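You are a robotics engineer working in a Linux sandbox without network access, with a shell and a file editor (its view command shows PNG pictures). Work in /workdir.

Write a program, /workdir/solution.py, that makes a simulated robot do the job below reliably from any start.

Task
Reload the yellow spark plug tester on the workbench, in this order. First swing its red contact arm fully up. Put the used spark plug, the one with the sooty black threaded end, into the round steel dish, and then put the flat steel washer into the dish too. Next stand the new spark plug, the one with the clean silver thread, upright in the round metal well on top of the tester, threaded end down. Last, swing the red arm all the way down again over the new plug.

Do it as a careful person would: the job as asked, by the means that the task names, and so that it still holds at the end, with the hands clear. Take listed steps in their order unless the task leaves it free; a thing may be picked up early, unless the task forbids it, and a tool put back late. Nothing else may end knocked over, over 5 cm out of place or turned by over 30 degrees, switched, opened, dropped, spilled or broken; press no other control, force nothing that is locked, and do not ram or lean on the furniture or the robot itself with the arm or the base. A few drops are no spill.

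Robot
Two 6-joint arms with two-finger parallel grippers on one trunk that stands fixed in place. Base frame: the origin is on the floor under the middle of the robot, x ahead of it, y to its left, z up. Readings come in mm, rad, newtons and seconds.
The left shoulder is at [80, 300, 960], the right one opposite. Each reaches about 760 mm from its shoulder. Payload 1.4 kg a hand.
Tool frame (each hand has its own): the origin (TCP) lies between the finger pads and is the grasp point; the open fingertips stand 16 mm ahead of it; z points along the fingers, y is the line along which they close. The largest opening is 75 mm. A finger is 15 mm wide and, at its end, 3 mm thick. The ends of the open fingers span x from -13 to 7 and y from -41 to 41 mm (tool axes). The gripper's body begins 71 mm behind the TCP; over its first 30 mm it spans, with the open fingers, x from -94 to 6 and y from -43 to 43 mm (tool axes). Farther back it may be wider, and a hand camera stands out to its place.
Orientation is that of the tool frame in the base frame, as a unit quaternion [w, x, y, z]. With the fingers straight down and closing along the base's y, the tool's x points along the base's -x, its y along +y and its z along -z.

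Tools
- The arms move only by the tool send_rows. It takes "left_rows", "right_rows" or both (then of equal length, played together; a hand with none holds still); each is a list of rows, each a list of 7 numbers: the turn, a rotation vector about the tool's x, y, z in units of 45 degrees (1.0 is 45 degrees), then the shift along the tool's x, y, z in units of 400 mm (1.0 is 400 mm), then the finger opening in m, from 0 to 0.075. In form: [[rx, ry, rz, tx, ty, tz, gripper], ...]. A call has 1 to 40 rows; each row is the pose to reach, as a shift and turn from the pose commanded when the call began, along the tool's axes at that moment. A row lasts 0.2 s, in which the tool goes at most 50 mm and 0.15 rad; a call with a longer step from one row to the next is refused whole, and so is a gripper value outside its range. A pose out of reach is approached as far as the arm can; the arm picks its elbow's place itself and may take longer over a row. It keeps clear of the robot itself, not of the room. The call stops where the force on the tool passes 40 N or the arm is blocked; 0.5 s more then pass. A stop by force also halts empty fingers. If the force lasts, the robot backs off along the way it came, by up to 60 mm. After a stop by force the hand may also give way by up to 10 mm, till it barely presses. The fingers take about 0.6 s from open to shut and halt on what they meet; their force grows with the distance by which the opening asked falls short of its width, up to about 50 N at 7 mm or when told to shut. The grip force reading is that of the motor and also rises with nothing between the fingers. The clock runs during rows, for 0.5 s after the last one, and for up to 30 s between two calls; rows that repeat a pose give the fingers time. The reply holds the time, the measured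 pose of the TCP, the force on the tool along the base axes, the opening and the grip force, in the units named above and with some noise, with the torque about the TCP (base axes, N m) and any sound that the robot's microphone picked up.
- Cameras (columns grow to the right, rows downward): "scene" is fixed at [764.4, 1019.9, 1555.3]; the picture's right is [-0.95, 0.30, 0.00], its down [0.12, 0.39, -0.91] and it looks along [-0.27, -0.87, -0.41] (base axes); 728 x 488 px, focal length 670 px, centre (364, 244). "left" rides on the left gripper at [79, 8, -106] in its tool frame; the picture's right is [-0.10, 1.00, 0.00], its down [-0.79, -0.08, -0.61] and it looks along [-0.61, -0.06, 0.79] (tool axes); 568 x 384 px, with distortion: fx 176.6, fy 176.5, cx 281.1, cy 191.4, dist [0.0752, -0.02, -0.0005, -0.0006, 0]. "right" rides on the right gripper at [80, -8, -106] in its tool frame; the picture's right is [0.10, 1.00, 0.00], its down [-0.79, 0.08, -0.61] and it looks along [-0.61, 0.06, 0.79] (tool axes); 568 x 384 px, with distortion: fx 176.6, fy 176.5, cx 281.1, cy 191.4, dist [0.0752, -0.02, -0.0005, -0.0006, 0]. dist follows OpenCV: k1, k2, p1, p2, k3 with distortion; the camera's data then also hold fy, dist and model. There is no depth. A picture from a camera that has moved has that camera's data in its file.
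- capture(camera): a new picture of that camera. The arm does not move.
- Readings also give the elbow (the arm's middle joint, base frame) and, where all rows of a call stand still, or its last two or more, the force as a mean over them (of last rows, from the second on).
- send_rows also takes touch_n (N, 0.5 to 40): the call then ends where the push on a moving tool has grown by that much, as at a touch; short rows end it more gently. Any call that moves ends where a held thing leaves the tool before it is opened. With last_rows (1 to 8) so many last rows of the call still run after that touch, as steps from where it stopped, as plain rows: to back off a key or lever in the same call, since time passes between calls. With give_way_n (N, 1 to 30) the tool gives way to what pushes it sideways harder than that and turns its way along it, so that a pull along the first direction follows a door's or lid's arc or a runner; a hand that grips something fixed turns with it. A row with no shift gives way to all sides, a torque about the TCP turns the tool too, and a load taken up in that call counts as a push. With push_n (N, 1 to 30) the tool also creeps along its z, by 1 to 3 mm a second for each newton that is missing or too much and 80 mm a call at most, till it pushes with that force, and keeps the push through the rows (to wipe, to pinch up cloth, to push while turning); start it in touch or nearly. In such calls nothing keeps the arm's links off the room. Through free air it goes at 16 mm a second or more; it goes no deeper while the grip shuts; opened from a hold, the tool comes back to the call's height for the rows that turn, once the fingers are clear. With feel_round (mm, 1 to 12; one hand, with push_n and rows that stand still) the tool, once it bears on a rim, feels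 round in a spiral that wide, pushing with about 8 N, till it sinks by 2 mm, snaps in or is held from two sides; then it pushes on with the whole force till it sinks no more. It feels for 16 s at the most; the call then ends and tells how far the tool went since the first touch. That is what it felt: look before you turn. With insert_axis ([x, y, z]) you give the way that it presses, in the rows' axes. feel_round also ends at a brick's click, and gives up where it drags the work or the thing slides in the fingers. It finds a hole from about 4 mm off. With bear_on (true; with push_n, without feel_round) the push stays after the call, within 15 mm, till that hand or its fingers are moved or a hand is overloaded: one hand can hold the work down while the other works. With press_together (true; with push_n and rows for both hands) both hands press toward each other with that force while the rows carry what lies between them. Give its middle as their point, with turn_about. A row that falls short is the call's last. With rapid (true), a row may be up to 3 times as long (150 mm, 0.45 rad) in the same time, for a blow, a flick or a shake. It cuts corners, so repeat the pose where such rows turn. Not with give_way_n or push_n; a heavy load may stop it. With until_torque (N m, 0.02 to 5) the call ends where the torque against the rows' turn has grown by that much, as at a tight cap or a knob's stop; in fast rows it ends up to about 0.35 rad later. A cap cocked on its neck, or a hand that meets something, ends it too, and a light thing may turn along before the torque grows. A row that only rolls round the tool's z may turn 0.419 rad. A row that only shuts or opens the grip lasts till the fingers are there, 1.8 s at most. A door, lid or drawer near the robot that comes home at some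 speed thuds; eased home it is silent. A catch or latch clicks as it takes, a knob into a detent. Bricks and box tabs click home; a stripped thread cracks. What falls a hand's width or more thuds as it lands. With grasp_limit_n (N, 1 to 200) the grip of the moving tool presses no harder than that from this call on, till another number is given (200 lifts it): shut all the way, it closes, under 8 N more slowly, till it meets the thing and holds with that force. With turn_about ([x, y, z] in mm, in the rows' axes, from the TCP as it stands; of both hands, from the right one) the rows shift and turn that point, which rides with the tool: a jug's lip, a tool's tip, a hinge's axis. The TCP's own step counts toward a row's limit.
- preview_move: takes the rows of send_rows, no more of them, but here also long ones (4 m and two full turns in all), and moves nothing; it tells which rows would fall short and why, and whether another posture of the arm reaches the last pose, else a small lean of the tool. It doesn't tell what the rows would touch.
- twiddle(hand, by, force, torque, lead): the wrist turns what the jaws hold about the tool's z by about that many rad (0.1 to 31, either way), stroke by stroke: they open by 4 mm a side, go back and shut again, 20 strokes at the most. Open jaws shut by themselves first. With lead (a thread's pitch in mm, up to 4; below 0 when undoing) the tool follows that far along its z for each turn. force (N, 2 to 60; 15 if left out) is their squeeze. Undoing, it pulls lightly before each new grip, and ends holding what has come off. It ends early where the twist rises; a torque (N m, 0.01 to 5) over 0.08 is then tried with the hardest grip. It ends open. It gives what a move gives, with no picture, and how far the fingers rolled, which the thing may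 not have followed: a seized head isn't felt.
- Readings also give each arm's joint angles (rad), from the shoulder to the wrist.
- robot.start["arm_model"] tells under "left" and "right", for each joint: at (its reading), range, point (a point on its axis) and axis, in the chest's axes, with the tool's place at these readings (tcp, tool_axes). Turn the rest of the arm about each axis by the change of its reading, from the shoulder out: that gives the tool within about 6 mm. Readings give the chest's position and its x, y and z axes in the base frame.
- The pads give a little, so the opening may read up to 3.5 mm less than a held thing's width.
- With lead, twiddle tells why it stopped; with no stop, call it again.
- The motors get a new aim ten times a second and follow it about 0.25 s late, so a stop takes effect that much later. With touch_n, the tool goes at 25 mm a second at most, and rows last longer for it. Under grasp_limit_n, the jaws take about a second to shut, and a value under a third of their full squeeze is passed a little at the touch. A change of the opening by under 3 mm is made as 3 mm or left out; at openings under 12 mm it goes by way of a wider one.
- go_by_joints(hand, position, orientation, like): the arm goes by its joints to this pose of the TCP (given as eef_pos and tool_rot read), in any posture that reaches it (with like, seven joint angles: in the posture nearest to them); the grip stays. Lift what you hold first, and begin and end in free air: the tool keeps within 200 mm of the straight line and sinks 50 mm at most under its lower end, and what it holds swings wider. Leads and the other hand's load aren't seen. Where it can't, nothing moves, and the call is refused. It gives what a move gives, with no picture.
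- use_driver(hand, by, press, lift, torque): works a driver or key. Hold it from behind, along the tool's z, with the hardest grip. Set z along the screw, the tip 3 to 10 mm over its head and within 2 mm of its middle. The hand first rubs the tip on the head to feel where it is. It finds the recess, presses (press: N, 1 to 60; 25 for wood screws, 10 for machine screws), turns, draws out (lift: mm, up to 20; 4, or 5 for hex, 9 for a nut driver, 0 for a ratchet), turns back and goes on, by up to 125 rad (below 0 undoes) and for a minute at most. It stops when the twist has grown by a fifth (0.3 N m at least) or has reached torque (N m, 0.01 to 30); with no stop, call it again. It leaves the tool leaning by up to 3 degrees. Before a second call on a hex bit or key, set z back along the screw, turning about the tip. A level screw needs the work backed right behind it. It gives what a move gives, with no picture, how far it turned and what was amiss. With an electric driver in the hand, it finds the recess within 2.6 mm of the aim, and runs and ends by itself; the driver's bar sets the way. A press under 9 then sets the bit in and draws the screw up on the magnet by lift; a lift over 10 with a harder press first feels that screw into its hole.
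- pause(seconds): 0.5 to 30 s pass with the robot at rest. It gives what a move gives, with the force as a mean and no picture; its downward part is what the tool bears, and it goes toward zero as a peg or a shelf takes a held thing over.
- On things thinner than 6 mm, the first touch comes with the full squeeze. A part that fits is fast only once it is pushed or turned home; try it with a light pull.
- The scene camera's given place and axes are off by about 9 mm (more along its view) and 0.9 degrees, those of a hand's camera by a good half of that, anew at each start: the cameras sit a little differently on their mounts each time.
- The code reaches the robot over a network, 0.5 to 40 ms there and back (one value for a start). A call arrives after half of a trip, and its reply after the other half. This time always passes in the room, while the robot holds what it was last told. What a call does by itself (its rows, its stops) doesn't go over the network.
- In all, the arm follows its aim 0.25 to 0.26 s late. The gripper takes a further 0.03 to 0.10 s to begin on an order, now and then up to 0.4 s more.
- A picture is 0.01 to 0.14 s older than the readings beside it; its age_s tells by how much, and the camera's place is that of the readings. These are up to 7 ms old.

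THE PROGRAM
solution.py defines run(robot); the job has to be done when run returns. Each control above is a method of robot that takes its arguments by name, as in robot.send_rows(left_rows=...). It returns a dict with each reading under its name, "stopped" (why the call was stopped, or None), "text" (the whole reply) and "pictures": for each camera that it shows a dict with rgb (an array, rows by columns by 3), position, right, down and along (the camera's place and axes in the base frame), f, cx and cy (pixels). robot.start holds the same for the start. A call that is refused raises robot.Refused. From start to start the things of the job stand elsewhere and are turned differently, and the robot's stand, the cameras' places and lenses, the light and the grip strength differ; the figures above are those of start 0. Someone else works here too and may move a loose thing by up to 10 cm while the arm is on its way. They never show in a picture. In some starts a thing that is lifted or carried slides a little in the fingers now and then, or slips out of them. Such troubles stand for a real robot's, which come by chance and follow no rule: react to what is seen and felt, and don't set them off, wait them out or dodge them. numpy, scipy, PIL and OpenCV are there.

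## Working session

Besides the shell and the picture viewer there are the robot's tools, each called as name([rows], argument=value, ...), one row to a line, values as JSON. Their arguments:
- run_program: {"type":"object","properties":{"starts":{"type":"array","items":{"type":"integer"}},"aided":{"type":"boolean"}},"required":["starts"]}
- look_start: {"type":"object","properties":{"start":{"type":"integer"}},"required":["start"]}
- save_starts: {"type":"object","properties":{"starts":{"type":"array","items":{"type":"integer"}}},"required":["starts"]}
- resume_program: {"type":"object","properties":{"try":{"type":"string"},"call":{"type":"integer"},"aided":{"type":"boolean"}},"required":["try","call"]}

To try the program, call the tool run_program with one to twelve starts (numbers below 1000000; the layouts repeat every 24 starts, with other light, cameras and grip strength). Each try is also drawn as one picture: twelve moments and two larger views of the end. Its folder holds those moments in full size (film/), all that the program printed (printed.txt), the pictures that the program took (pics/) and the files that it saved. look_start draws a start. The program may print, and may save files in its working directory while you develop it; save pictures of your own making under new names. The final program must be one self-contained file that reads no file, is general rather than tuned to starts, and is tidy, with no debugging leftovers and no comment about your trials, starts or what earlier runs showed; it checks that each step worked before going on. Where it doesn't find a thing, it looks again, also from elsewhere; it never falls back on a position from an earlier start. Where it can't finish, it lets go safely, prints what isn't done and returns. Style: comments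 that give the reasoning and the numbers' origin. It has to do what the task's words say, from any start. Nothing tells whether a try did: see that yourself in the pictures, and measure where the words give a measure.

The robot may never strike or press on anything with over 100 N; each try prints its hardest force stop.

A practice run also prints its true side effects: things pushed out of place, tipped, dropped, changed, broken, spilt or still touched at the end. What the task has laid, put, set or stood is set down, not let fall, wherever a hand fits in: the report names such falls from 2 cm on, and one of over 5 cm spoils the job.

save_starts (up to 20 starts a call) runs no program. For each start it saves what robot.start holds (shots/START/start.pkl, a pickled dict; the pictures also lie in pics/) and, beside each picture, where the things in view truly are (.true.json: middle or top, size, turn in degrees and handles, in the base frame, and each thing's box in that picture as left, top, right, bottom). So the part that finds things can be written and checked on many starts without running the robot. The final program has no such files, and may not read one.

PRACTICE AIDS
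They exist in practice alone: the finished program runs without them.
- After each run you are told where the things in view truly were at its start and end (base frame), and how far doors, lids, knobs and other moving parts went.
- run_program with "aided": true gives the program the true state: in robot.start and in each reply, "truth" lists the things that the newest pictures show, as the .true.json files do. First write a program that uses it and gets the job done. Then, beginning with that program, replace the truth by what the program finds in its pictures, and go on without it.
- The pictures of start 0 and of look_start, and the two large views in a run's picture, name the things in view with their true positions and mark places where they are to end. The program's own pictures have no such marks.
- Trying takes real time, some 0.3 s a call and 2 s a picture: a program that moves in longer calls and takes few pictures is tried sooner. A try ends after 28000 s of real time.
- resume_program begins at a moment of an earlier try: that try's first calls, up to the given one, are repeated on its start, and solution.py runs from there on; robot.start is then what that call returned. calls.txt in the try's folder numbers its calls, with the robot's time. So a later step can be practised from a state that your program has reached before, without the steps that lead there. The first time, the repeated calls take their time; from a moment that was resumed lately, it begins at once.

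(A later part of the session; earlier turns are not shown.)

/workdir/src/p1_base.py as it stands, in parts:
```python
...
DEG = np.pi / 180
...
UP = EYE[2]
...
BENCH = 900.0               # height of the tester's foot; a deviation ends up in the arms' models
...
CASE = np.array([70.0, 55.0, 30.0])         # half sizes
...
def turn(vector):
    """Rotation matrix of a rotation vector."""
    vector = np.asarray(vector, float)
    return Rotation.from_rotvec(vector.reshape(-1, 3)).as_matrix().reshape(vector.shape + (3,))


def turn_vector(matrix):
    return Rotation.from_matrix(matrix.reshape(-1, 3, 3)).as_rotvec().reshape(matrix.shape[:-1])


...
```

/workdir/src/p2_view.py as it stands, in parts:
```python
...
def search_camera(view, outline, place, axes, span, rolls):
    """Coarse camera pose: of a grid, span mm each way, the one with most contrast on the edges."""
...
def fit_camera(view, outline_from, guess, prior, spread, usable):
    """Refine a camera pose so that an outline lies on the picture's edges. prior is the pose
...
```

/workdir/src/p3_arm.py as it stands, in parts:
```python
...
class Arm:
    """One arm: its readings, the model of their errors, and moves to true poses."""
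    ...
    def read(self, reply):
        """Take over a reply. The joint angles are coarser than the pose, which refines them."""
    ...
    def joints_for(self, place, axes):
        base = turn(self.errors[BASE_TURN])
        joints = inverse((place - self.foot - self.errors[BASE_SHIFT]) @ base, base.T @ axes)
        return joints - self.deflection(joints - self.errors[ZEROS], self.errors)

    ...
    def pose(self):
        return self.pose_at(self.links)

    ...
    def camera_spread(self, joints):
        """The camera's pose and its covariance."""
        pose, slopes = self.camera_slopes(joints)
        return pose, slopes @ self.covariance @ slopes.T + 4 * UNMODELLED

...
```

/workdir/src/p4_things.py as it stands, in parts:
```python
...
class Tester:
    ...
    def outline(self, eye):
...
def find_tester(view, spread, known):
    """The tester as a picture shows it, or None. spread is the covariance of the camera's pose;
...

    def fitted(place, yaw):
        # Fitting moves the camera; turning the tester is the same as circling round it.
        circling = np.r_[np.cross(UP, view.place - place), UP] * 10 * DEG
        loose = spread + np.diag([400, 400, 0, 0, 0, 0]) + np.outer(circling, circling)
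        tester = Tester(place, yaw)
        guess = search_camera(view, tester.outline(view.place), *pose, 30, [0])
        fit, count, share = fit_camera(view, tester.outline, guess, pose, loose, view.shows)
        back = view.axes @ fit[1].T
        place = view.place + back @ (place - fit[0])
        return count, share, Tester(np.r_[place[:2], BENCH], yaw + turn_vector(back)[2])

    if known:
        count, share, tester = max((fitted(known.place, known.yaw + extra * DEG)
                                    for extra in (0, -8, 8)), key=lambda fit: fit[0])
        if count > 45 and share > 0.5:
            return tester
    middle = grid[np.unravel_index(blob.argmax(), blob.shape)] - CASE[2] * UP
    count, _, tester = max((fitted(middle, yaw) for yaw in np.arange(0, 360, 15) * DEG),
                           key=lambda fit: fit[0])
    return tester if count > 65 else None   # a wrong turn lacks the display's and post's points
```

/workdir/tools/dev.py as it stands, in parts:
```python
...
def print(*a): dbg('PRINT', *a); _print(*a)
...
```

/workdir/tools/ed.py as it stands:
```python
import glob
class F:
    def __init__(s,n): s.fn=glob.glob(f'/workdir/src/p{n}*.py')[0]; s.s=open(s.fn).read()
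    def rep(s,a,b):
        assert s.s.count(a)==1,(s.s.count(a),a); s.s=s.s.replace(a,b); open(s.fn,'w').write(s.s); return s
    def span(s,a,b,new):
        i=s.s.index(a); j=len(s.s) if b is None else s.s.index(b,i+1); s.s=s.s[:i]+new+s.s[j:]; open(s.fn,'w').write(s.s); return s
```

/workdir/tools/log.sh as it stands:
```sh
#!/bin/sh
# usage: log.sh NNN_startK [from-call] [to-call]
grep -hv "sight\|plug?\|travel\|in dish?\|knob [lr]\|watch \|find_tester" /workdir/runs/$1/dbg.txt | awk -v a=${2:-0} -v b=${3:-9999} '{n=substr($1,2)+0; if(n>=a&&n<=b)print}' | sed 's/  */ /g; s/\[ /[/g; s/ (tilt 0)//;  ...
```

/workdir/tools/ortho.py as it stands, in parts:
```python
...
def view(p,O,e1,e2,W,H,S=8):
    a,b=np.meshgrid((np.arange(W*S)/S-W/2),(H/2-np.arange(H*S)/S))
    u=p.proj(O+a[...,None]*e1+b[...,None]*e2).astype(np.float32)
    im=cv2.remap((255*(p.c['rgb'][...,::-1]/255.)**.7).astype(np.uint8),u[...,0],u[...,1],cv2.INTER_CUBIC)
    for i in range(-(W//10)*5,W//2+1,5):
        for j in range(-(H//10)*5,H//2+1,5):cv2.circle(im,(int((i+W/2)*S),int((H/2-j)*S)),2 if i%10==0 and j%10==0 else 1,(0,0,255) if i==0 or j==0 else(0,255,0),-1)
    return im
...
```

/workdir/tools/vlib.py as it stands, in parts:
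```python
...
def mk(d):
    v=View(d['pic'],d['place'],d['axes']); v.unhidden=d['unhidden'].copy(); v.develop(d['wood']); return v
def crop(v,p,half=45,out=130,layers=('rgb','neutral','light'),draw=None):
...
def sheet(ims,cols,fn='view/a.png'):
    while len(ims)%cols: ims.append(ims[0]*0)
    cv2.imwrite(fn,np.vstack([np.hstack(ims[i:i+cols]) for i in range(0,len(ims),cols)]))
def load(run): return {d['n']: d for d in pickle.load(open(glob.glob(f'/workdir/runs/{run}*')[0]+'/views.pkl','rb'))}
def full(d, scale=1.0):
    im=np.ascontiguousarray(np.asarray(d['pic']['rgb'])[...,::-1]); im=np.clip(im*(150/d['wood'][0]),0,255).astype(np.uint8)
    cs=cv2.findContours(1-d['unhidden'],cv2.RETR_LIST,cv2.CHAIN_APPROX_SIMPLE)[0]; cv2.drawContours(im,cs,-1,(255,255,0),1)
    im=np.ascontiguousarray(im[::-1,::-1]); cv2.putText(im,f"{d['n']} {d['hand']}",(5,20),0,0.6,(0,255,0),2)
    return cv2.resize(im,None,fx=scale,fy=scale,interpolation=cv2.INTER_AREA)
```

```bash
cd /workdir && cat > tools/first.py <<'E'
exec(open('/workdir/tools/vlib.py').read())
class R: start=pickle.load(open('/workdir/shots/0/start.pkl','rb'))
def raw(d):
    arm=Arm(R,d['hand']); p=d['pic']
    cam=np.array([p['right'],p['down'],p['along']]).T; cam=turn(turn_vector(cam))
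    v=mk(d); v.place=np.array(p['position'],float); v.axes=cam
    j=arm.joints_for(*d['arms'][d['hand']][0])
    return v, arm.camera_spread(j)[1]
if __name__=='__main__':
  for run in sys.argv[2:]:
    V=load(run); ns=sorted(V)[:8]
    out=[]
    for i in eval(sys.argv[1]):
        d=V[ns[i]]; v,sp=raw(d); 
        def dbg(*a): out.append(' '.join(str(x) for x in a))
        t=find_tester(v,sp,None); out.append('=> %s'%(t and round((t.yaw/DEG+180)%360-180)))
    print(run,' | '.join(out))
E
python3 - <<'E'
exec(open('/workdir/tools/ed.py').read())
F(4).rep('''    count, _, tester = max((fitted(middle, yaw) for yaw in np.arange(0, 360, 15) * DEG),
                           key=lambda fit: fit[0])
''','''    fits = [fitted(middle, yaw) for yaw in np.arange(0, 360, 15) * DEG]
    dbg('middle', middle[:2], [(int(c), round(s, 2).item(), round((t.yaw / DEG + 180) % 360 - 180), t.place[:2].round().tolist()) for c, s, t in sorted(fits, key=lambda f: -f[0])[:5]])  # DBG
    count, _, tester = max(fits, key=lambda fit: fit[0])
''')
E
python3 tools/first.py [0] 019_start10 019_start14 019_start0 019_start7 019_start11 019_start12
```

```text
019_start10 middle [625. -25.] [(77, 0.72, 60, [608.0, 8.0]), (76, 0.72, 60, [608.0, 8.0]), (75, 0.7, 60, [608.0, 8.0]), (55, 0.49, -33, [618.0, -28.0]), (55, 0.45, 147, [617.0, -28.0])] | => 60
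019_start14 middle [535.  90.] [(137, 0.84, -119, [571.0, 79.0]), (97, 0.79, 61, [571.0, 79.0]), (97, 0.78, 61, [571.0, 79.0]), (97, 0.78, 61, [571.0, 79.0]), (97, 0.78, 61, [571.0, 79.0])] | => -119
019_start0 middle [575.  15.] [(119, 0.75, -121, [587.0, 17.0]), (119, 0.75, -121, [587.0, 17.0]), (119, 0.75, -121, [587.0, 17.0]), (88, 0.74, 59, [588.0, 16.0]), (87, 0.74, 59, [588.0, 16.0])] | => -121
019_start7 middle [660. -15.] [(90, 0.6, -119, [645.0, 15.0]), (78, 0.8, 61, [646.0, 14.0]), (77, 0.79, 61, [646.0, 15.0]), (77, 0.79, 61, [646.0, 14.0]), (52, 0.46, 151, [704.0, 1.0])] | => -119
019_start11 middle [550. -45.] [(119, 0.73, -123, [561.0, -33.0]), (118, 0.73, -123, [561.0, -33.0]), (118, 0.73, -123, [561.0, -33.0]), (81, 0.66, 57, [561.0, -34.0]), (81, 0.66, 57, [561.0, -33.0])] | => -123
019_start12 middle [560.  55.] [(126, 0.79, -124, [571.0, 58.0]), (126, 0.79, -124, [571.0, 58.0]), (126, 0.78, -124, [571.0, 58.0]), (93, 0.79, 57, [572.0, 58.0]), (92, 0.79, 57, [572.0, 58.0])] | => -124
```

```bash
cd /workdir && python3 - <<'E'
exec(open('/workdir/tools/ed.py').read())
F(4).span('    def fitted(place, yaw):',None,'''    def fitted(place, yaw, span):
        # Fitting moves the camera; turning the tester is the same as circling round it.
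        circling = np.r_[np.cross(UP, view.place - place), UP] * 10 * DEG
        loose = spread + np.diag([400, 400, 0, 0, 0, 0]) + np.outer(circling, circling)
        tester = Tester(place, yaw)
        guess = search_camera(view, tester.outline(view.place), *pose, span, [0])
        fit, count, share = fit_camera(view, tester.outline, guess, pose, loose, view.shows)
        back = view.axes @ fit[1].T
        place = view.place + back @ (place - fit[0])
        return count, share, Tester(np.r_[place[:2], BENCH], yaw + turn_vector(back)[2])

    def best_of(place, yaws, span):
        return max((fitted(place, yaw, span) for yaw in yaws), key=lambda fit: fit[0])

    if known:
        count, share, tester = best_of(known.place, known.yaw + np.array([0, -8, 8]) * DEG, 30)
        if count > 45 and share > 0.5:
            return tester
    middle = grid[np.unravel_index(blob.argmax(), blob.shape)] - CASE[2] * UP
    rough = best_of(middle, np.arange(0, 360, 15) * DEG, 45)[2]
    # The case alone fits as well half a turn off; the display's and the post's edges decide.
    count, share, tester = best_of(rough.place, rough.yaw + np.arange(0, 360, 90) * DEG, 12)
    dbg('first fit', int(count), round(share, 2))  # DBG
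    return tester if count > 70 and share > 0.5 else None
''')
E
ls runs | awk -F_ '{print $1}' | sort | uniq -c | tr '\n' ' '; echo; for r in runs/019_* runs/018_*; do python3 tools/first.py "range(8)" $(basename $r)/ 2>&1 | sed 's/first fit //g; s/ | => /:/g' ; done
```

```text
      1 003       1 004       4 005       2 006       2 007       1 008       2 009       1 010       1 011       1 012       1 013       1 014       1 015       2 016       6 017       1 018       8 019 
Traceback (most recent call last):
  File "/workdir/tools/first.py", line 11, in <module>
    V=load(run); ns=sorted(V)[:8]
  File "<string>", line 22, in load
NotADirectoryError: [Errno 20] Not a directory: '/workdir/runs/019_start0/dbg.txt/views.pkl'
Traceback (most recent call last):
  File "/workdir/tools/first.py", line 11, in <module>
    V=load(run); ns=sorted(V)[:8]
  File "<string>", line 22, in load
NotADirectoryError: [Errno 20] Not a directory: '/workdir/runs/019_start10/dbg.txt/views.pkl'
Traceback (most recent call last):
  File "/workdir/tools/first.py", line 11, in <module>
    V=load(run); ns=sorted(V)[:8]
  File "<string>", line 22, in load
NotADirectoryError: [Errno 20] Not a directory: '/workdir/runs/019_start11/dbg.txt/views.pkl'
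Traceback (most recent call last):
  File "/workdir/tools/first.py", line 11, in <module>
    V=load(run); ns=sorted(V)[:8]
  File "<string>", line 22, in load
NotADirectoryError: [Errno 20] Not a directory: '/workdir/runs/019_start12/dbg.txt/views.pkl'
Traceback (most recent call last):
  File "/workdir/tools/first.py", line 11, in <module>
    V=load(run); ns=sorted(V)[:8]
  File "<string>", line 22, in load
NotADirectoryError: [Errno 20] Not a directory: '/workdir/runs/019_start13/dbg.txt/views.pkl'
Traceback (most recent call last):
  File "/workdir/tools/first.py", line 11, in <module>
    V=load(run); ns=sorted(V)[:8]
  File "<string>", line 22, in load
NotADirectoryError: [Errno 20] Not a directory: '/workdir/runs/019_start14/dbg.txt/views.pkl'
Traceback (most recent call last):
  File "/workdir/tools/first.py", line 11, in <module>
    V=load(run); ns=sorted(V)[:8]
  File "<string>", line 22, in load
NotADirectoryError: [Errno 20] Not a directory: '/workdir/runs/019_start15/dbg.txt/views.pkl'
Traceback (most recent call last):
  File "/workdir/tools/first.py", line 11, in <module>
    V=load(run); ns=sorted(V)[:8]
  File "<string>", line 22, in load
NotADirectoryError: [Errno 20] Not a directory: '/workdir/runs/019_start7/dbg.txt/views.pkl'
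Traceback (most recent call last):
  File "/workdir/tools/first.py", line 11, in <module>
    V=load(run); ns=sorted(V)[:8]
  File "<string>", line 22, in load
NotADirectoryError: [Errno 20] Not a directory: '/workdir/runs/018_start8/dbg.txt/views.pkl'
```

```bash
cd /workdir && sed -i "s#glob.glob(f'/workdir/runs/{run}\*')\[0\]#sorted(glob.glob(f'/workdir/runs/{run}*'))[0]#" tools/vlib.py && time python3 tools/first.py "range(8)" $(ls runs | grep -E '^01[789]') 2>&1 | sed 's/first fit //g; s/ | => /:/g' | tail -16
```

```text
017_start1 117 0.74:-118 | 129 0.83:-117 | 109 0.73:-117 | 111 0.68:-117 | 82 0.67:-122 | 84 0.68:-121 | 64 0.72:None | 92 0.75:-122
017_start2 99 0.61:-123 | 123 0.75:-122 | 84 0.62:-122 | 110 0.67:-122 | 79 0.71:-121 | 66 0.68:None | 54 0.62:None | 88 0.71:-122
017_start4 112 0.78:-117 | 117 0.85:-117 | 107 0.79:-117 | 109 0.67:-117 | 88 0.77:-117 | 77 0.61:-117 | 83 0.77:-117 | 90 0.73:-118
017_start6 122 0.79:-121 | 120 0.89:-120 | 104 0.69:-121 | 127 0.8:-120 | 88 0.71:-119 | 93 0.75:-119:None | 86 0.7:-119
017_start8 116 0.71:-119 | 114 0.77:-118 | 98 0.66:-118 | 106 0.65:-118 | 80 0.65:-119 | 75 0.65:-119 | 65 0.65:None | 92 0.74:-119
017_start9 102 0.62:-120 | 120 0.74:-120 | 89 0.72:-120 | 118 0.72:-119 | 77 0.72:59 | 72 0.72:-122 | 66 0.73:None | 82 0.66:-121
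018_start8 114 0.7:-119 | 115 0.77:-118 | 98 0.67:-118 | 107 0.65:-118 | 89 0.72:-119 | 79 0.68:-119 | 66 0.67:None | 90 0.73:-119
019_start0 119 0.75:-121 | 119 0.81:-121 | 97 0.66:-121 | 109 0.67:-121 | 81 0.66:-121 | 69 0.68:None | 62 0.78:None | 95 0.77:-122
019_start10 76 0.72:60 | 74 0.81:61 | 74 0.72:61 | 103 0.63:-119 | 87 0.73:-119 | 53 0.54:None | 61 0.74:None | 82 0.67:-120
019_start11 119 0.73:-123 | 131 0.8:-123 | 109 0.83:-123 | 124 0.76:-123 | 90 0.81:-121 | 69 0.62:None | 71 0.74:-121 | 100 0.81:-121
019_start12 126 0.79:-124 | 125 0.81:-123 | 112 0.74:-123 | 120 0.73:-124 | 81 0.66:-121 | 40 0.33:None | 51 0.51:None | 45 0.37:None
019_start13 132 0.81:-122 | 126 0.84:-122 | 117 0.79:-122 | 124 0.76:-122 | 95 0.77:-119 | 77 0.65:-119 | 72 0.71:-118 | 88 0.71:-120
019_start14 137 0.84:-119 | 128 0.85:-119 | 113 0.75:-118 | 115 0.71:-119 | 90 0.73:-121 | 84 0.68:-121 | 64 0.69:None | 83 0.67:-121
019_start15 115 0.78:-121 | 128 0.87:-120 | 103 0.72:-121 | 117 0.72:-120 | 80 0.65:-118 | 50 0.46:None | 51 0.66:None | 85 0.69:-119
019_start7 89 0.6:-119 | 107 0.73:-119 | 86 0.65:-120 | 85 0.52:-120 | 74 0.76:-118 | 68 0.6:None | 91 0.79:-119 | 93 0.76:-118
real	2m0.492s
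user	1m49.488s
sys	0m15.740s
```

```bash
cd /workdir && cat > /tmp/a.py <<'E'
exec(open('/workdir/tools/first.py').read().split("if __name__")[0])
V=load('019_start10'); ims=[]
for n in (4,6):
  d=V[n]; view,spread=raw(d); pose=view.place,view.axes
  t0=find_tester(view,spread,None)
  for extra in (0,np.pi):
    place,yaw=t0.place,t0.yaw+extra
    circling = np.r_[np.cross(UP, view.place - place), UP] * 10 * DEG
    loose = spread + np.diag([400, 400, 0, 0, 0, 0]) + np.outer(circling, circling)
    tester = Tester(place, yaw)
    for span in (12,30):
        guess = search_camera(view, tester.outline(view.place), *pose, span, [0])
        fit, count, share = fit_camera(view, tester.outline, guess, pose, loose, view.shows)
        print(n,yaw/DEG,span,guess[0]-pose[0],fit[0]-pose[0],turn_vector(fit[1]@pose[1].T)/DEG,count,share)
    v2=copy.copy(view); v2.place,v2.axes=fit[:2]
    ims.append(crop(v2,place+50*UP,90,280,('rgb',),tester.outline(fit[0]).points))
sheet(ims,4)
E
python3 /tmp/a.py
```

```text
4 60.356397783548424 12 [  0.8   3.7 -12.8] [19.7 -7.6  2.7] [ 1.8  4.5 -0. ] 76.19674335772575 0.7188372014879788
4 60.356397783548424 30 [  1.5   2.3 -24.9] [19.5 -7.4  2.5] [ 1.7  4.5 -0. ] 76.12018594858034 0.7181149617790599
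4 240.3563977835484 12 [  0.7   3.7 -12.8] [ 39.7 -32.9  45.7] [6.8 8.6 0.2] 58.132034823245526 0.39014788471976863
4 240.3563977835484 30 [  1.3   2.5 -24.9] [17.3 -8.4 -1.2] [1.5 4.  0.2] 101.10317510656783 0.6740211673771189
6 421.13649952381667 12 [  0.2   2.5 -12.9] [13.4 -4.3 -1.1] [ 1.4  4.2 -0. ] 74.29071397273567 0.8075077605732138
6 421.13649952381667 30 [  1.6  -1.1 -22.5] [13.  -4.5 -1.3] [1.4 4.2 0.1] 74.17878217400104 0.8062911105869679
6 601.1364995238167 12 [  0.1   2.6 -12.8] [12.8 -4.6 -1.3] [1.3 4.2 0.2] 109.1599436124519 0.7476708466606294
6 601.1364995238167 30 [  2.4  -1.6 -20.1] [13.  -4.5 -1.2] [1.3 4.2 0.1] 109.38085688820509 0.7491839512890759
```

View /workdir/view/a.png

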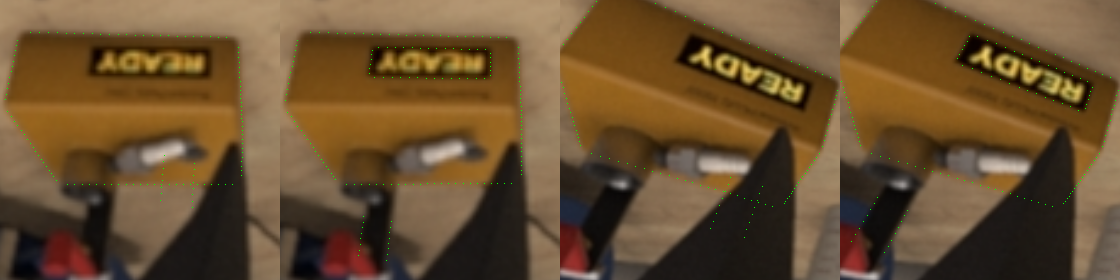

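```bash
cd /workdir && python3 - <<'E'
exec(open('/workdir/tools/ed.py').read())
F(4).span('    def fitted(place, yaw, span):',None,'''    def fitted(place, yaw):
        # Fitting moves the camera; turning the tester is the same as circling round it.
        circling = np.r_[np.cross(UP, view.place - place), UP] * 10 * DEG
        loose = spread + np.diag([400, 400, 0, 0, 0, 0]) + np.outer(circling, circling)
        fit = search_camera(view, Tester(place, yaw).outline(view.place), *pose, 40, [0])
        # The case alone fits as well half a turn off; the display's and post's edges decide.
        for tester in (Tester(place, yaw), Tester(place, yaw + np.pi)):
            fit, count, share = fit_camera(view, tester.outline, fit[:2], pose, loose, view.shows)
            back = view.axes @ fit[1].T
            middle = view.place + back @ (place - fit[0])
            yield count * (share > 0.5), Tester(np.r_[middle[:2], BENCH],
                                                tester.yaw + turn_vector(back)[2])

    if known:
        count, tester = max((next(fitted(known.place, known.yaw + extra * DEG))
                             for extra in (0, -8, 8)), key=lambda fit: fit[0])
        if count > 45:
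            return tester
    best = 0, Tester(grid[np.unravel_index(blob.argmax(), blob.shape)] - CASE[2] * UP, 0)
    for extras in (np.arange(0, 360, 15), [0, -8, 8]):
        best = max([best] + [fit for extra in extras
                             for fit in fitted(best[1].place, best[1].yaw + extra * DEG)],
                   key=lambda fit: fit[0])
    dbg('first fit', int(best[0]))  # DBG
    return best[1] if best[0] > 80 else None    # without the display, hardly so many points fit
''')
E
time python3 tools/first.py "range(8)" $(ls runs | grep -E '^01[789]') 2>&1 | sed 's/first fit //g; s/ | => /:/g' | tail -16
```

```text
017_start1 117:-118 | 129:-117 | 110:-117 | 111:-117 | 93:-121 | 84:-121 | 64:None | 93:-122
017_start2 100:-123 | 123:-122 | 84:-122 | 110:-122 | 79:None | 66:None | 54:None | 89:-122
017_start4 112:-117 | 118:-117 | 107:-117 | 110:-117 | 88:-117 | 77:None | 83:-117 | 90:-118
017_start6 123:-121 | 121:-120 | 104:-121 | 128:-120 | 88:-119 | 93:-119:None | 86:-119
017_start8 116:-119 | 115:-118 | 98:-118 | 106:-118 | 81:-119 | 75:None | 66:None | 92:-119
017_start9 103:-120 | 120:-120 | 89:-120 | 118:-119 | 77:None | 72:None | 67:None | 82:-121
018_start8 114:-119 | 115:-118 | 98:-118 | 107:-118 | 90:-119 | 79:None | 66:None | 91:-119
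019_start0 119:-121 | 119:-121 | 97:-121 | 110:-121 | 81:-121 | 70:None | 62:None | 95:-122
019_start10 101:-120 | 49:None | 95:-119 | 104:-119 | 87:-119 | 53:None | 62:None | 83:-120
019_start11 119:-123 | 131:-123 | 109:-123 | 124:-123 | 90:-121 | 69:None | 71:None | 101:-121
019_start12 126:-124 | 125:-123 | 112:-123 | 120:-124 | 88:-121 | 0:None | 51:None | 76:None
019_start13 133:-122 | 126:-122 | 117:-122 | 124:-122 | 95:-119 | 77:None | 72:None | 88:-120
019_start14 137:-119 | 128:-119 | 113:-118 | 115:-119 | 90:-121 | 84:-121 | 65:None | 83:-121
019_start15 115:-121 | 128:-120 | 104:-121 | 118:-120 | 81:-118 | 50:None | 51:None | 85:-119
019_start7 90:-119 | 107:-119 | 87:-120 | 85:-120 | 74:None | 0:None | 91:-119 | 93:-118
real	2m29.038s
user	2m19.471s
sys	0m13.904s
```

```bash
cd /workdir && tools/log.sh 019_start12 0 33 | cut -c1-150 | head -30; grep -E "sight" runs/019_start12/dbg.txt | head -12; python3 - <<'E'
exec(open('/workdir/tools/vlib.py').read())
ims=[cv2.resize(cv2.imread(f'runs/019_start{k}/map.png'),None,fx=2,fy=2,interpolation=0) for k in (12,0,7,11)]
sheet(ims,2)
E
```

```text
[20] lever [-0.3 -2.6 -2.3 -1.9 -3.1 -3.8 -4.1 -4.7]
[20] spot dish 0.80 [519.4 -146.4 941. ] off [-0.4 -1. 20. ]
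[20] spot new plug 0.99 [597.9 238.2 910.5] off [-0.1 0.7 0.5] (tilt 90)
[20] spot used plug 1.17 [719.5 -258.2 910.5] off [156.5 -337.6 -59.5] (tilt 90)
[20] spot washer 0.93 [473. -54.7 901.4] off [-0.3 0.6 0.4]
[26] knob grip 13.70 [1.7 -0.8 3.1]
[27] SOUND heard: thud
[27] swung 13.30 [-1.1 0.8 1.2]
[32] lever seen 115.93 110.00
[32] PRINT Trying to put the used plug into the dish: no hand can get at the used plug.
[32] PRINT Trying to put the used plug into the dish: no hand can get at the used plug.
[32] PRINT Trying to put the used plug into the dish: no hand can get at the used plug.
[32] PRINT Trying to put the used plug into the dish: no hand can get at the used plug.
[32] PRINT Trying to put the used plug into the dish: no hand can get at the used plug.
[32] PRINT Trying to put the used plug into the dish: no hand can get at the used plug.
[33] PRINT Not done: put the used plug into the dish, put the washer into the dish, stand the new plug in the well, swing the red arm down.
[33] cpu 32.30
[4]   sight left n 126 0.79 chi 0.13 [-0.4 -0.2 0.5]
[6]   sight left n 124 0.80 chi 6.01 [-2.4 -4. 0.2]
[8]   sight left n 111 0.73 chi 2.64 [-2.4 -0.7 -1.2]
[10]   sight left n 119 0.73 chi 1.75 [1. 0.8 0.9]
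[13]   sight right n 88 0.71 chi 9.18 [-27.3 -18.8 -29.8]
[15]   sight right n 91 0.74 chi 2.11 [ 2. -2.4 -1.4]
[17]   sight right n 50 0.50 chi 0.24 [-0.3 0.4 0. ]
[19]   sight right n 76 0.62 chi 0.27 [-0.9 0.4 0. ]
[22]   sight left n 62 0.75 chi 3.47 [-2.4 -1.3 -1.5]
[32]   sight right n 66 0.53 chi 2.43 [ 0. 0.3 -0.6]
```

View /workdir/view/a.png

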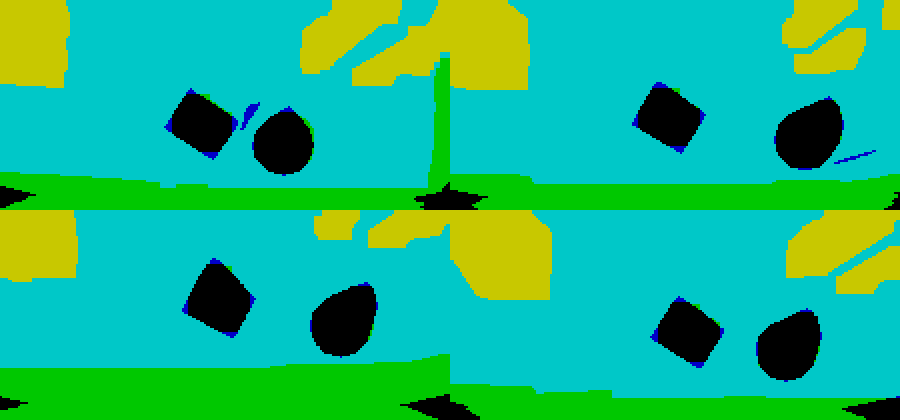

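```bash
cd /workdir && tools/log.sh 019_start0 70 96 | cut -c1-170; echo; tools/log.sh 019_start13 50 112 | cut -c1-170 | grep -v "in dish"; python3 - <<'E'
exec(open('/workdir/tools/vlib.py').read())
A=load('019_start0');B=load('019_start13')
print(sorted(A)[15:],sorted(B)[12:30])
E
```

```text
[70] down 0.70 3.37 3.25 [0.7 -0.6]
[71] down 1.40 3.25 2.99 [0.7 -0.4]
[72] down 2.20 2.99 2.86 [1. 0.4]
[73] down 3.00 2.86 2.59 [0.9 -0.3]
[77] spot dish 0.70 [532.8 -322.6 941. ] off [-0.1 1.6 20. ]
[77] spot used plug 1.05 [526.8 -345.6 924.5] off [2.2 0.5 0.5] (tilt 90)
[77] plan washer first 1.67 last -0.82 direct 1.84 relayed 8.26
[77] take washer right grip 25.00 1.00
[77] pose right cost 0.11 [467.6 -15.3 917.5] z [4.1 1.1 -9.1] lean 0.00 room 0.19
[79] spot washer 0.00 None off 
[79] spot washer 0.20 [424.8 90.7 901.4] off [-45.6 105.9 0.4]
[79] still 0.11 [-0.4 -1. 0. ]
[79] PRINT Trying to put the washer into the dish: the washer isn't where it was.
[81] spot washer 0.20 [423.3 162.5 901.4] off [-47.2 177.7 0.4]
[83] miss left [-0.2 0.7 -0.9 0.1 -0. 0. ] droop [-0.2 0.1 -0.4 0.4 -0. -0.2] at [-0.6 0.8 0.7 1.3 -0.1 -0.1]
[84] spot washer 0.77 [470.2 -15.7 901.4] off [-0.3 -0.5 0.4]
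[84] plan washer first 1.66 last -0.81 direct 1.83 relayed 8.25
[85] take washer right grip 25.00 1.00
[85] pose right cost 0.10 [468. -16.3 917.5] z [4.1 1.1 -9.1] lean 0.00 room 0.19
[87] spot washer 0.19 [438. 6.3 901.4] off [-32.5 21.6 0.4]
[87] spot washer 0.20 [425. 119.1 901.4] off [-45.4 134.4 0.4]
[87] still 0.17 [-0.6 0.2 0. ]
[87] PRINT Trying to put the washer into the dish: the washer isn't where it was.
[89] spot washer 0.19 [420.3 20.3 901.4] off [-50.1 35.6 0.4]
[92] spot washer 0.81 [470.2 -15.6 901.4] off [-0.3 -0.4 0.4]
[92] plan washer first 1.66 last -0.82 direct 1.83 relayed 8.25
[93] take washer right grip 25.00 1.00
[93] pose right cost 0.10 [468. -16.2 917.5] z [4.1 1.1 -9.1] lean 0.00 room 0.19
[95] spot washer 0.00 None off 
[95] spot washer 0.19 [425.1 90.2 901.4] off [-45.4 105.4 0.4]
[95] still 0.13 [-0.6 -0.5 0. ]
[95] PRINT Trying to put the washer into the dish: the washer isn't where it was.

[50] down 1.40 4.92 4.96 [4.3 0.4]
[51] down 2.20 4.96 4.46 [4.2 0.4]
[52] down 3.00 4.46 4.17 [4.1 0.4]
[56] spot dish 0.53 [591.8 -298.9 941. ] off [1.6 3.1 20. ]
[56] spot used plug 0.94 [583.8 -325.9 924.5] off [6.4 -0.3 0.5] (tilt 90)
[56] plan washer first 14.53 last 1.33 direct 18.68 relayed 22.48
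[56] take washer right grip 45.00 1.00
[56] pose right cost 9.47 [598. -98.7 916.1] z [5. 5. -7.1] lean 0.00 room 0.15
[58] spot washer 0.92 [604. -93.4 901.4] off [1.3 1. 0.4]
[60] miss right [-0. 0.2 0.8 -0.9 0.1 0.1] droop [0. -0.2 -0. -0. -0.2 0. ] at [0.3 0.9 0.9 0.7 -0.4 -0.4]
[62] down 0.70 5.24 0.60 [-0.8 -0.3]
[63] down 1.40 0.60 0.50 [-0.9 -0.6]
[64] spot washer 0.00 None off 
[64] spot washer 0.00 None off 
[64] still 0.00 [2. 0. 0.]
[65] closing [-0.7 -1.3 0.6] [-0.4 -0.1 -0.1]
[66] PRINT Trying to put the washer into the dish: the washer isn't properly in the fingers.
[68] plan washer first 18.92 last 1.35 direct 23.06 relayed 26.90
[68] take washer right grip 45.00 1.00
[68] pose right cost 13.86 [597.8 -97. 916.1] z [6.1 3.5 -7.1] lean 0.00 room 0.18
[70] spot washer 0.00 None off 
[70] spot washer 0.98 [616.2 -155.9 901.4] off [2.4 -0.2 0.4]
[70] PRINT Trying to put the washer into the dish: the washer isn't where it was.
[71] plan washer first 5.07 last 1.37 direct 9.21 relayed 12.96
[71] take washer right grip 45.00 1.00
[71] pose right cost 0.01 [609. -156.9 916.1] z [7. 0.9 -7.1] lean 0.00 room 0.19
[73] spot washer 0.96 [616.6 -155.6 901.4] off [2.8 0.1 0.4]
[78] down 0.70 11.43 11.14 [1.4 0. ]
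[79] down 1.40 11.14 10.95 [1.4 0. ]
[80] down 2.20 10.95 11.05 [1.3 -0.3]
[81] down 3.00 11.05 10.76 [1. -0.4]
[82] spot washer 0.00 None off 
[82] spot washer 0.00 None off 
[82] still 0.73 [0. 0.9 0. ]
[82] PRINT Trying to put the washer into the dish: the fingers didn't come down beside the washer.
[83] plan washer first 6.56 last 1.32 direct 10.71 relayed 14.40
[83] take washer right grip 45.00 1.00
[83] pose right cost 1.50 [610.3 -159.2 916.1] z [6.1 3.5 -7.1] lean 0.00 room 0.18
[85] spot washer 0.95 [616.9 -153.8 901.4] off [3.1 1.9 0.4]
[89] down 0.70 14.80 14.76 [1.6 2.2]
[90] down 1.40 14.76 14.52 [1.4 2.2]
[91] down 2.20 14.52 14.38 [1.5 2.2]
[92] down 3.00 14.38 14.19 [1. 1.6]
[93] spot washer 0.00 None off 
[93] spot washer 0.00 None off 
[93] still 0.75 [-0.6 -1. 0. ]
[93] PRINT Trying to put the washer into the dish: the fingers didn't come down beside the washer.
[94] plan washer first 7.37 last 1.33 direct 11.52 relayed 15.23
[94] take washer right grip 45.00 1.00
[94] pose right cost 2.31 [609.9 -152. 916.1] z [6.8 -1.8 -7.1] lean 0.00 room 0.15
[96] spot washer 0.94 [618.6 -157. 901.4] off [4.8 -1.3 0.4]
[97] miss right [-0.1 0.1 -1. 0.6 0.2 -0.1] droop [0. -0.2 0.6 -0.4 -0.1 0. ] at [0.3 0.9 0.9 0.7 0.3 0.4]
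[101] down 0.70 4.07 1.46 [-0.5 0.8]
[102] down 1.40 1.46 1.28 [-0.6 0.7]
[103] spot washer 0.00 None off 
[103] spot washer 0.00 None off 
[103] still 0.31 [3.5 0. 0. ]
[104] closing [-0.8 -0.3 1.4] [0.5 -0.1 0.2]
[105] closed 22.40 seat [5.3 0. 15.5] seen [5.8 0.9 16.7] tip 1.19
[106] pose right cost 0.08 [561.6 -283.3 930.1] z [6.1 -3.5 -7.1] lean 0.00 room 0.26
[108] spot dish 0.00 None off 
[108] spot dish 0.49 [592.1 -305. 941. ] off [2. -2.9 20. ]
[109] STOPPED stopped in row 5 (right hand): the held thing left the tool
[109] PRINT Trying to put the washer into the dish: the washer slipped out of the fingers.
[112] spot washer 0.71 [562.1 -287. 915.4] off [2.5 -0.9 0.4]
[112] plan new plug first 1.99 last 0.01 direct inf relayed 8.95
[112] stop [520. 200. 910.5] [-0.4 -0.9 0. ]
[55, 61, 66, 77, 79, 81, 84, 87, 89, 92, 95, 97, 100, 103, 105, 107, 109, 112, 115] [45, 56, 58, 64, 70, 73, 82, 85, 93, 96, 103, 108, 112, 115, 124, 137, 139, 141]
```

```bash
cd /workdir && python3 - <<'E'
exec(open('/workdir/tools/vlib.py').read())
A=load('019_start0');B=load('019_start13')
sheet([full(A[79]),full(B[64]),full(B[82]),full(B[93])],2)
for n in (58,64,70,73,82,93,96): print(n,B[n]['truth']['washer']['centre'],B[n]['truth']['parts dish']['centre'],B[n]['truth']['spark plug tester']['centre'],B[n]['arms']['right'][0][0])
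print([ (k,e['centre'],e.get('size')) for k,e in B[93]['truth'].items() if 'plug' not in k])
E
cat src/p5_loose.py
```

```text
58 [616.0, -97.0, 901.0] [610.0, -305.0, 921.0] [580.0, 20.0, 968.0] [ 597.8 -100.2  974.9]
64 [629.0, -158.0, 901.0] [610.0, -305.0, 921.0] [580.0, 20.0, 968.0] [597.9 -99.1 916.8]
70 [629.0, -158.0, 901.0] [610.0, -305.0, 921.0] [580.0, 20.0, 968.0] [600.1 -96.7 972.9]
73 [629.0, -158.0, 901.0] [610.0, -305.0, 921.0] [580.0, 20.0, 968.0] [ 611.8 -156.6  972.4]
82 [629.0, -158.0, 901.0] [610.0, -305.0, 921.0] [580.0, 20.0, 968.0] [ 611.2 -156.3  927.3]
93 [629.0, -158.0, 901.0] [610.0, -305.0, 921.0] [580.0, 20.0, 968.0] [ 611.3 -156.4  931.2]
96 [629.0, -158.0, 901.0] [610.0, -305.0, 921.0] [580.0, 20.0, 968.0] [ 610.  -152.   967.2]
def climb(score, start, steps):
    """Pattern search for the highest score; gives the best numbers and their score."""
    offsets = np.r_[[0 * start], np.diag(steps), -np.diag(steps)]
    halvings = 0
    while halvings < 5:
        trials = start + offsets / 2 ** halvings
        scores = score(trials)
        halvings += scores.max() < scores[0] + 1e-3
        start = trials[scores.argmax()]
    return start, scores.max()


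def summits(grid, scores, count):
    """The grid's points at the highest local maxima of the scores."""
    scores = scores.astype(np.float32)
    tops = (scores >= cv2.dilate(scores, np.ones((5, 5)))) & (scores > 0.15)
    return grid[tops][np.argsort(-scores[tops])[:count]]


def mean_of(values, weights, unseen=0.0):
    """Weighted mean that tends to `unseen` where there is hardly any weight."""
    return ((values * weights).sum(-1) + 2 * unseen) / (weights.sum(-1) + 2)


def plug_cover(eye, rays, middles, axes):
    """Draw plugs: how far (mm) each ray passes inside each section's silhouette, and how much
    of its pixel that section takes, both shaped (section, plug, ray)."""
    cosine = np.clip(axes @ rays.T, -0.995, 0.995)
    sine = np.sqrt(1 - cosine ** 2)
    off = eye - middles
    aside = np.abs(np.cross(axes, off) @ rays.T) / sine
    station = ((off * axes).sum(1)[:, None] - cosine * (off @ rays.T)) / sine ** 2
    cosine, sine, aside, station = np.array([cosine, sine, aside, station], np.float32)
    depths = []
    for start, end, radius in PLUG_SECTIONS:
        cap = np.sqrt(np.maximum(radius ** 2 - aside ** 2, 0)) * np.abs(cosine)
        depths.append(np.minimum(radius - aside,
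                                 np.minimum(station - start, end - station) * sine + cap))
    depths = np.array(depths)
    cover = np.clip(0.5 + depths / 1.5, 0, 0.999)
    # The sections nearer to the eye hide the others.
    through = np.where(cosine > 0, np.cumprod(1 - cover, 0), np.cumprod(1 - cover[::-1], 0)[::-1])
    return depths, cover * through / (1 - cover)


def edge_field(images):
    """Gradients as squared complex numbers, so that an edge's direction counts but not which of
    its sides is the lighter."""
    first, second = np.gradient(images, axis=(-2, -1))
    return (first + 1j * second) ** 2


class Patch:
    """The part of a picture round a point, in which drawn plugs are compared with it."""
    SIZE = 64       # samples each way, 1.5 mm apart

    def __init__(self, view, middle):
        ahead = unit(middle - view.place)
        side = unit(np.cross(ahead, view.axes[:, 1]))
        a, b = combinations(*[1.5 * (np.arange(self.SIZE) - self.SIZE / 2)] * 2)
        points = middle + times(a, side) + times(b, np.cross(ahead, side))
        pixels = view.project(points)
        self.eye, self.rays = view.place, unit(points - view.place)
        self.shown = view.shows(pixels) & view.in_frame(pixels)
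        self.neutral, self.light = sample(view.neutral, pixels), sample(view.light, pixels)
        layers = np.array([self.light, 2.5 * sample(view.grey, pixels)])
        edges = edge_field(layers.reshape(2, self.SIZE, -1)).reshape(2, -1)
        self.edges = edges.sum(0) / (np.abs(edges).sum(0) + 0.06 ** 2)   # wood grain stays below

    def match(self, middles, axes, by_colour=True):
        """Up to 1 for edges where they belong, and 1 for neutral colour within the silhouette
        only. The colour tells something only against wood or paint."""
        depths, cover = plug_cover(self.eye, self.rays, middles, axes)
        whole, ceramic = cover.sum(0), cover[1] + cover[2]
        around = np.clip(3 + depths.max(0) / 1.5, 0, 1) - whole
        edges = edge_field(np.reshape([whole, ceramic], (2, -1, self.SIZE, self.SIZE))).sum(0)
        edges = edges.reshape(whole.shape) * self.shown
        return ((edges @ self.edges.conj()).real / (np.abs(edges).sum(-1) + 5)
                + by_colour * (mean_of(self.neutral, whole * self.shown)
                               - mean_of(self.neutral, around * self.shown, 1)))

    def details(self, middle, axis):
        """For each section of a plug, the share that is in sight and its light."""
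        cover = plug_cover(self.eye, self.rays, middle[None], axis[None])[1][:, 0]
        return mean_of(self.shown, cover), mean_of(self.light, cover ** 4 * self.shown)


def ring_contrast(view, middles, radius_on, radius_off):
    """Fall of neutral colour from one level circle to another, at 24 bearings, and which of
    them are in sight."""
    spokes = heading(np.arange(24) * 15 * DEG)
    on, off = (view.project(middles[..., None, :] + r * spokes) for r in (radius_on, radius_off))
    return sample(view.neutral, on) - sample(view.neutral, off), view.shows(on) & view.shows(off)


def grip_axes(lean, side):
    """A grip's frame in the tool's: x along a plug towards its thread, y across the fingers and
    z down onto what it lies on. Side 1 has the thread on the camera's side; a positive lean
    lowers the camera."""
    return turn(lean * EYE[1]) * [side, side, 1]


def pad_in(grip):
    """Points round the pad: their x in a grip's frame, and their z, 0 at the lowest one."""
    steps = np.linspace(0, len(PAD) - 1, 400)
    points = np.array([np.interp(steps, range(len(PAD)), column) for column in PAD.T]).T
    return (points @ grip[::2, ::2]).T


def tip_depth(axes, opening):
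    """How far below the TCP the lower fingertip ends."""
    return ((-axes[..., 2, ::2] @ PAD[1:].T).max(-1)
            + np.abs(axes[..., 2, 1]) * (opening / 2 + TIP_THICK))


class Thing:
    """A loose thing that is round about an axis and made of cylinders (from, to, radius)."""
    sections = ()
    height = 0.0        # of its middle above what it lies on
    grid_step = 2.5     # of the search for it
    least_match = 0.0   # above the scores of look-alikes, on wood or paint and in the dish
    least_match_in_dish = 0.0
    weight = 0.0

    def __init__(self, name):
        self.name, self.place, self.axis = name, None, UP
        self.known = False      # whether place and axis can still be relied on

    def rims(self, place, axis):
        return np.vstack([circle(place + station * axis, axis, radius)
                          for *stations, radius in self.sections for station in stations])

    def distance(self, points):
        along = (points - self.place) @ self.axis
        aside = norm(points - self.place - times(along, self.axis))
        return np.min([np.hypot(np.maximum(aside - radius, 0), along - np.clip(along, start, end))
                       for start, end, radius in self.sections], 0)

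    def match(self, view, middles):
        raise NotImplementedError

    def is_still_in(self, view):
        """Whether it matches at least faintly where it was, as it does in the hand's shadow."""
        middle, score = climb(lambda trials: self.match(view, trials), self.place, [2, 2, 0])
        dbg('  still', score, middle - self.place)  # DBG
        return score > 0.6 * self.least_match and norm(middle - self.place) < 5

    def candidates(self, view, grid, allowed):
        """Where on the grid's level a picture may show it: score, middle and axis of each."""
        scores = np.zeros(grid.shape[:2])
        allowed = allowed & view.in_frame(view.project(grid))
        if allowed.any():
            scores[allowed] = self.match(view, grid[allowed])
        for start in summits(grid, scores, 3):
            middle, score = climb(lambda trials: self.match(view, trials), start,
                                  self.grid_step * np.array([0.5, 0.5, 0]))
            yield score, middle, UP


class Dish(Thing):
    sections = ((-DISH_HEIGHT, 0.0, DISH_RADIUS),)
    height, grid_step, least_match = DISH_HEIGHT, 6, 0.4

    def match(self, view, middles):
        total = 0
        for band in (2, 8):     # the narrow band makes the match sharp, the wide one leads to it
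            fall, shown = ring_contrast(view, middles, DISH_RADIUS - band, DISH_RADIUS + band)
            total += (fall * shown).sum(-1) / np.maximum(shown.sum(-1), 14) / 2
        return total

    def distance(self, points):
        profile = np.stack([norm((points - self.place)[..., :2]), points[..., 2]], -1)
        middle, corner, rim = np.array([[0, DISH_FLOOR - 2], [DISH_FLOOR_RADIUS, DISH_FLOOR - 2],
                                        [DISH_RADIUS - 1, self.place[2]]])
        wall = np.minimum(rod_distance(profile, corner, rim),
                          rod_distance(profile, rim * [1, 0], rim))
        return np.minimum(rod_distance(profile, middle, corner), wall) - 2

    def covers(self, points, margin=0.0):
        return norm((points - self.place)[..., :2]) < DISH_RADIUS + margin

    def best_inside(self, view, thing):
        """Score, middle and axis of a thing's best match on the dish's floor. Steel on steel
        shows only by its edges; they are correlated with those of a drawing."""
        grid = level_grid(self.place, (72, 72), 1, DISH_FLOOR + thing.height)
        pixels, rays = view.project(grid), unit(grid - view.place)
        at_rim, at_floor = (grid + times((height - grid[..., 2]) / rays[..., 2], rays)
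                            for height in (self.place[2], DISH_FLOOR))
        shown = (view.shows(pixels) & self.covers(at_rim, -4)
                 & self.covers(at_floor, DISH_FLOOR_RADIUS - DISH_RADIUS + 3))
        edges = edge_field(sample(view.light, pixels))
        edges = shown * edges / (np.abs(edges) + 0.035 ** 2)
        axes = thing.lying_axes(6)
        drawn = edge_field(thing.drawn(view.place, grid, grid[72, 72], axes))
        scores = np.fft.ifft2(np.fft.fft2(edges) * np.fft.fft2(drawn).conj()).real
        scores = np.fft.fftshift(scores, (1, 2)) / np.abs(drawn).sum((1, 2), keepdims=True)
        best, x, y = np.unravel_index(scores.argmax(), scores.shape)
        return scores.max(), grid[x, y], axes[best]


class Washer(Thing):
    sections = ((-WASHER_THICK / 2, WASHER_THICK / 2, WASHER_RADIUS),)
    height, least_match, least_match_in_dish = WASHER_THICK / 2, 0.45, 0.48
    width, opening, squeeze = 2 * WASHER_RADIUS, 40.0, 20
    # Steep fingers have more of their tips beside the thin rim.
    grips = [(grip_axes(lean * DEG, 1), (lean / 20) ** 2) for lean in range(0, 50, 5)]

    def match(self, view, middles):
        outer, shown = ring_contrast(view, middles, WASHER_RADIUS - 2, WASHER_RADIUS + 3)
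        inner = ring_contrast(view, middles, WASHER_HOLE + 2, WASHER_HOLE - 3)[0]
        sharp = ring_contrast(view, middles, WASHER_RADIUS - 0.5, WASHER_RADIUS + 1.5)[0]
        return ((0.8 * np.minimum(outer, 1.5 * inner) + 0.2 * sharp) * shown).mean(-1)

    @staticmethod
    def lying_axes(step):
        return UP[None]

    def drags(self):
        """The ways in which a fingertip can drag it, and where that bears: in the hole."""
        return [(way, self.place - self.height * UP) for way in heading(np.arange(12) * 30 * DEG)]

    @staticmethod
    def drawn(eye, grid, middle, axes):
        radius = norm(grid - middle)[None]
        return np.clip(0.5 + np.minimum(WASHER_RADIUS - radius, radius - WASHER_HOLE) / 1.5, 0, 1)

    def seat(self, grip, axes):
        """Its middle in the tool frame, with the pads' lowest part on its diameter."""
        along, down = pad_in(grip)
        beside = along[down > down.max() - self.height]
        return grip @ [(beside.min() + beside.max()) / 2, 0, down.max() - self.height]


class Plug(Thing):
    sections = PLUG_SECTIONS
    height, least_match, least_match_in_dish, weight = PLUG_LYING, 0.85, 0.4, 0.45
    width, opening, squeeze = 2 * CERAMIC[2], 44.0, 40
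    # The pad's sloping back edge leaves less room on the ceramic when it faces the hexagon.
    grips = [(grip_axes(lean * DEG, side), ((lean + 10) / 35) ** 2 + (side < 0))
             for lean in range(-25, 50, 5) for side in (1, -1)]

    def __init__(self, name, sooty):
        super().__init__(name)
        self.sooty, self.twin = sooty, None

    @staticmethod
    def lying_axes(step):
        return heading(np.arange(0, 360, step) * DEG)

    def drags(self):
        """The ways in which a fingertip can drag it, and where that bears: behind a shoulder."""
        top = self.place + CERAMIC[2] * UP
        return [(self.axis, top + (HEXAGON[0] - 4) * self.axis),
                (-self.axis, top + (SHELL[1] + 4) * self.axis)]

    @staticmethod
    def drawn(eye, grid, middle, axes):
        cover = plug_cover(eye, unit(grid - eye).reshape(-1, 3), middle[None], axes)[1]
        return cover.sum(0).reshape((-1,) + grid.shape[:2])

    def seat(self, grip, axes):
        """Its middle in the tool frame when the fingers, at these tool axes, reach down to what
        it lies on and take the ceramic 3 mm short of the hexagon."""
        along, down = pad_in(grip)
        sine = np.minimum(np.abs(axes[..., 2, 1]), 0.9)
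        depth = down.max() - (self.height - sine * (self.width / 2 + TIP_THICK)) / np.sqrt(
            1 - sine ** 2)
        beside = down > depth[..., None] - np.sqrt(HEXAGON[2] ** 2 - CERAMIC[2] ** 2)
        middle = np.where(beside, along, -np.inf).max(-1) + 3 - HEXAGON[0]
        return times(middle, grip[:, 0]) + times(depth, grip[:, 2])

    def match(self, view, middles):
        return Patch(view, self.place).match(middles, np.broadcast_to(self.axis, middles.shape))

    def candidates(self, view, grid, allowed):
        def pose(trials):
            return trials * [1, 1, 0] + grid[0, 0] * UP, heading(trials[..., 2])

        pixels = view.project(grid)
        neutral = sample(view.neutral, pixels) * view.shows(pixels)
        spots = cv2.GaussianBlur(neutral, (0, 0), 2) - 1.6 * cv2.GaussianBlur(neutral, (0, 0), 10)
        yaws, shifts = combinations(np.arange(0, 360, 20) * DEG, [-14, -4, 6, 16])
        for spot in summits(grid, spots * allowed, 4):
            patch = Patch(view, spot)
            trials = spot * [1, 1, 0] + times(shifts, heading(yaws)) + times(yaws, UP)
            scores = patch.match(*pose(trials))
            if scores.max() < 0.4:
                continue
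            # Which end is which, and where it ends, shows only once the axis fits closely.
            best, _ = climb(lambda t: patch.match(*pose(t)), trials[scores.argmax()], [3, 3, 0.12])
            slides, flips = combinations(np.arange(-24, 25, 2), [0, np.pi])
            trials = best + times(slides, heading(best[2])) + times(flips, UP)
            best, score = climb(lambda t: patch.match(*pose(t)),
                                trials[patch.match(*pose(trials)).argmax()], [1.5, 1.5, 0.06])
            shown, light = patch.details(*pose(best))
            soot = light[2] - light[5]
            if score > 0.7: dbg('  plug?', score, pose(best)[0], best[2] / DEG, 'shown', shown, 'ceramic', light[2], 'soot', soot)  # DBG
            if self.known and norm(pose(best)[0] - self.place) < 25:
                is_this = True
            elif shown[5] > 0.6:
                is_this = (soot > 0.8) == self.sooty
            else:
                is_this = self.twin.known
            if is_this and shown[2:4].min() > 0.5 and light[2] > -0.6:
                yield score, *pose(best)

Traceback (most recent call last):
  File "<stdin>", line 5, in <module>
KeyError: 'centre'
```

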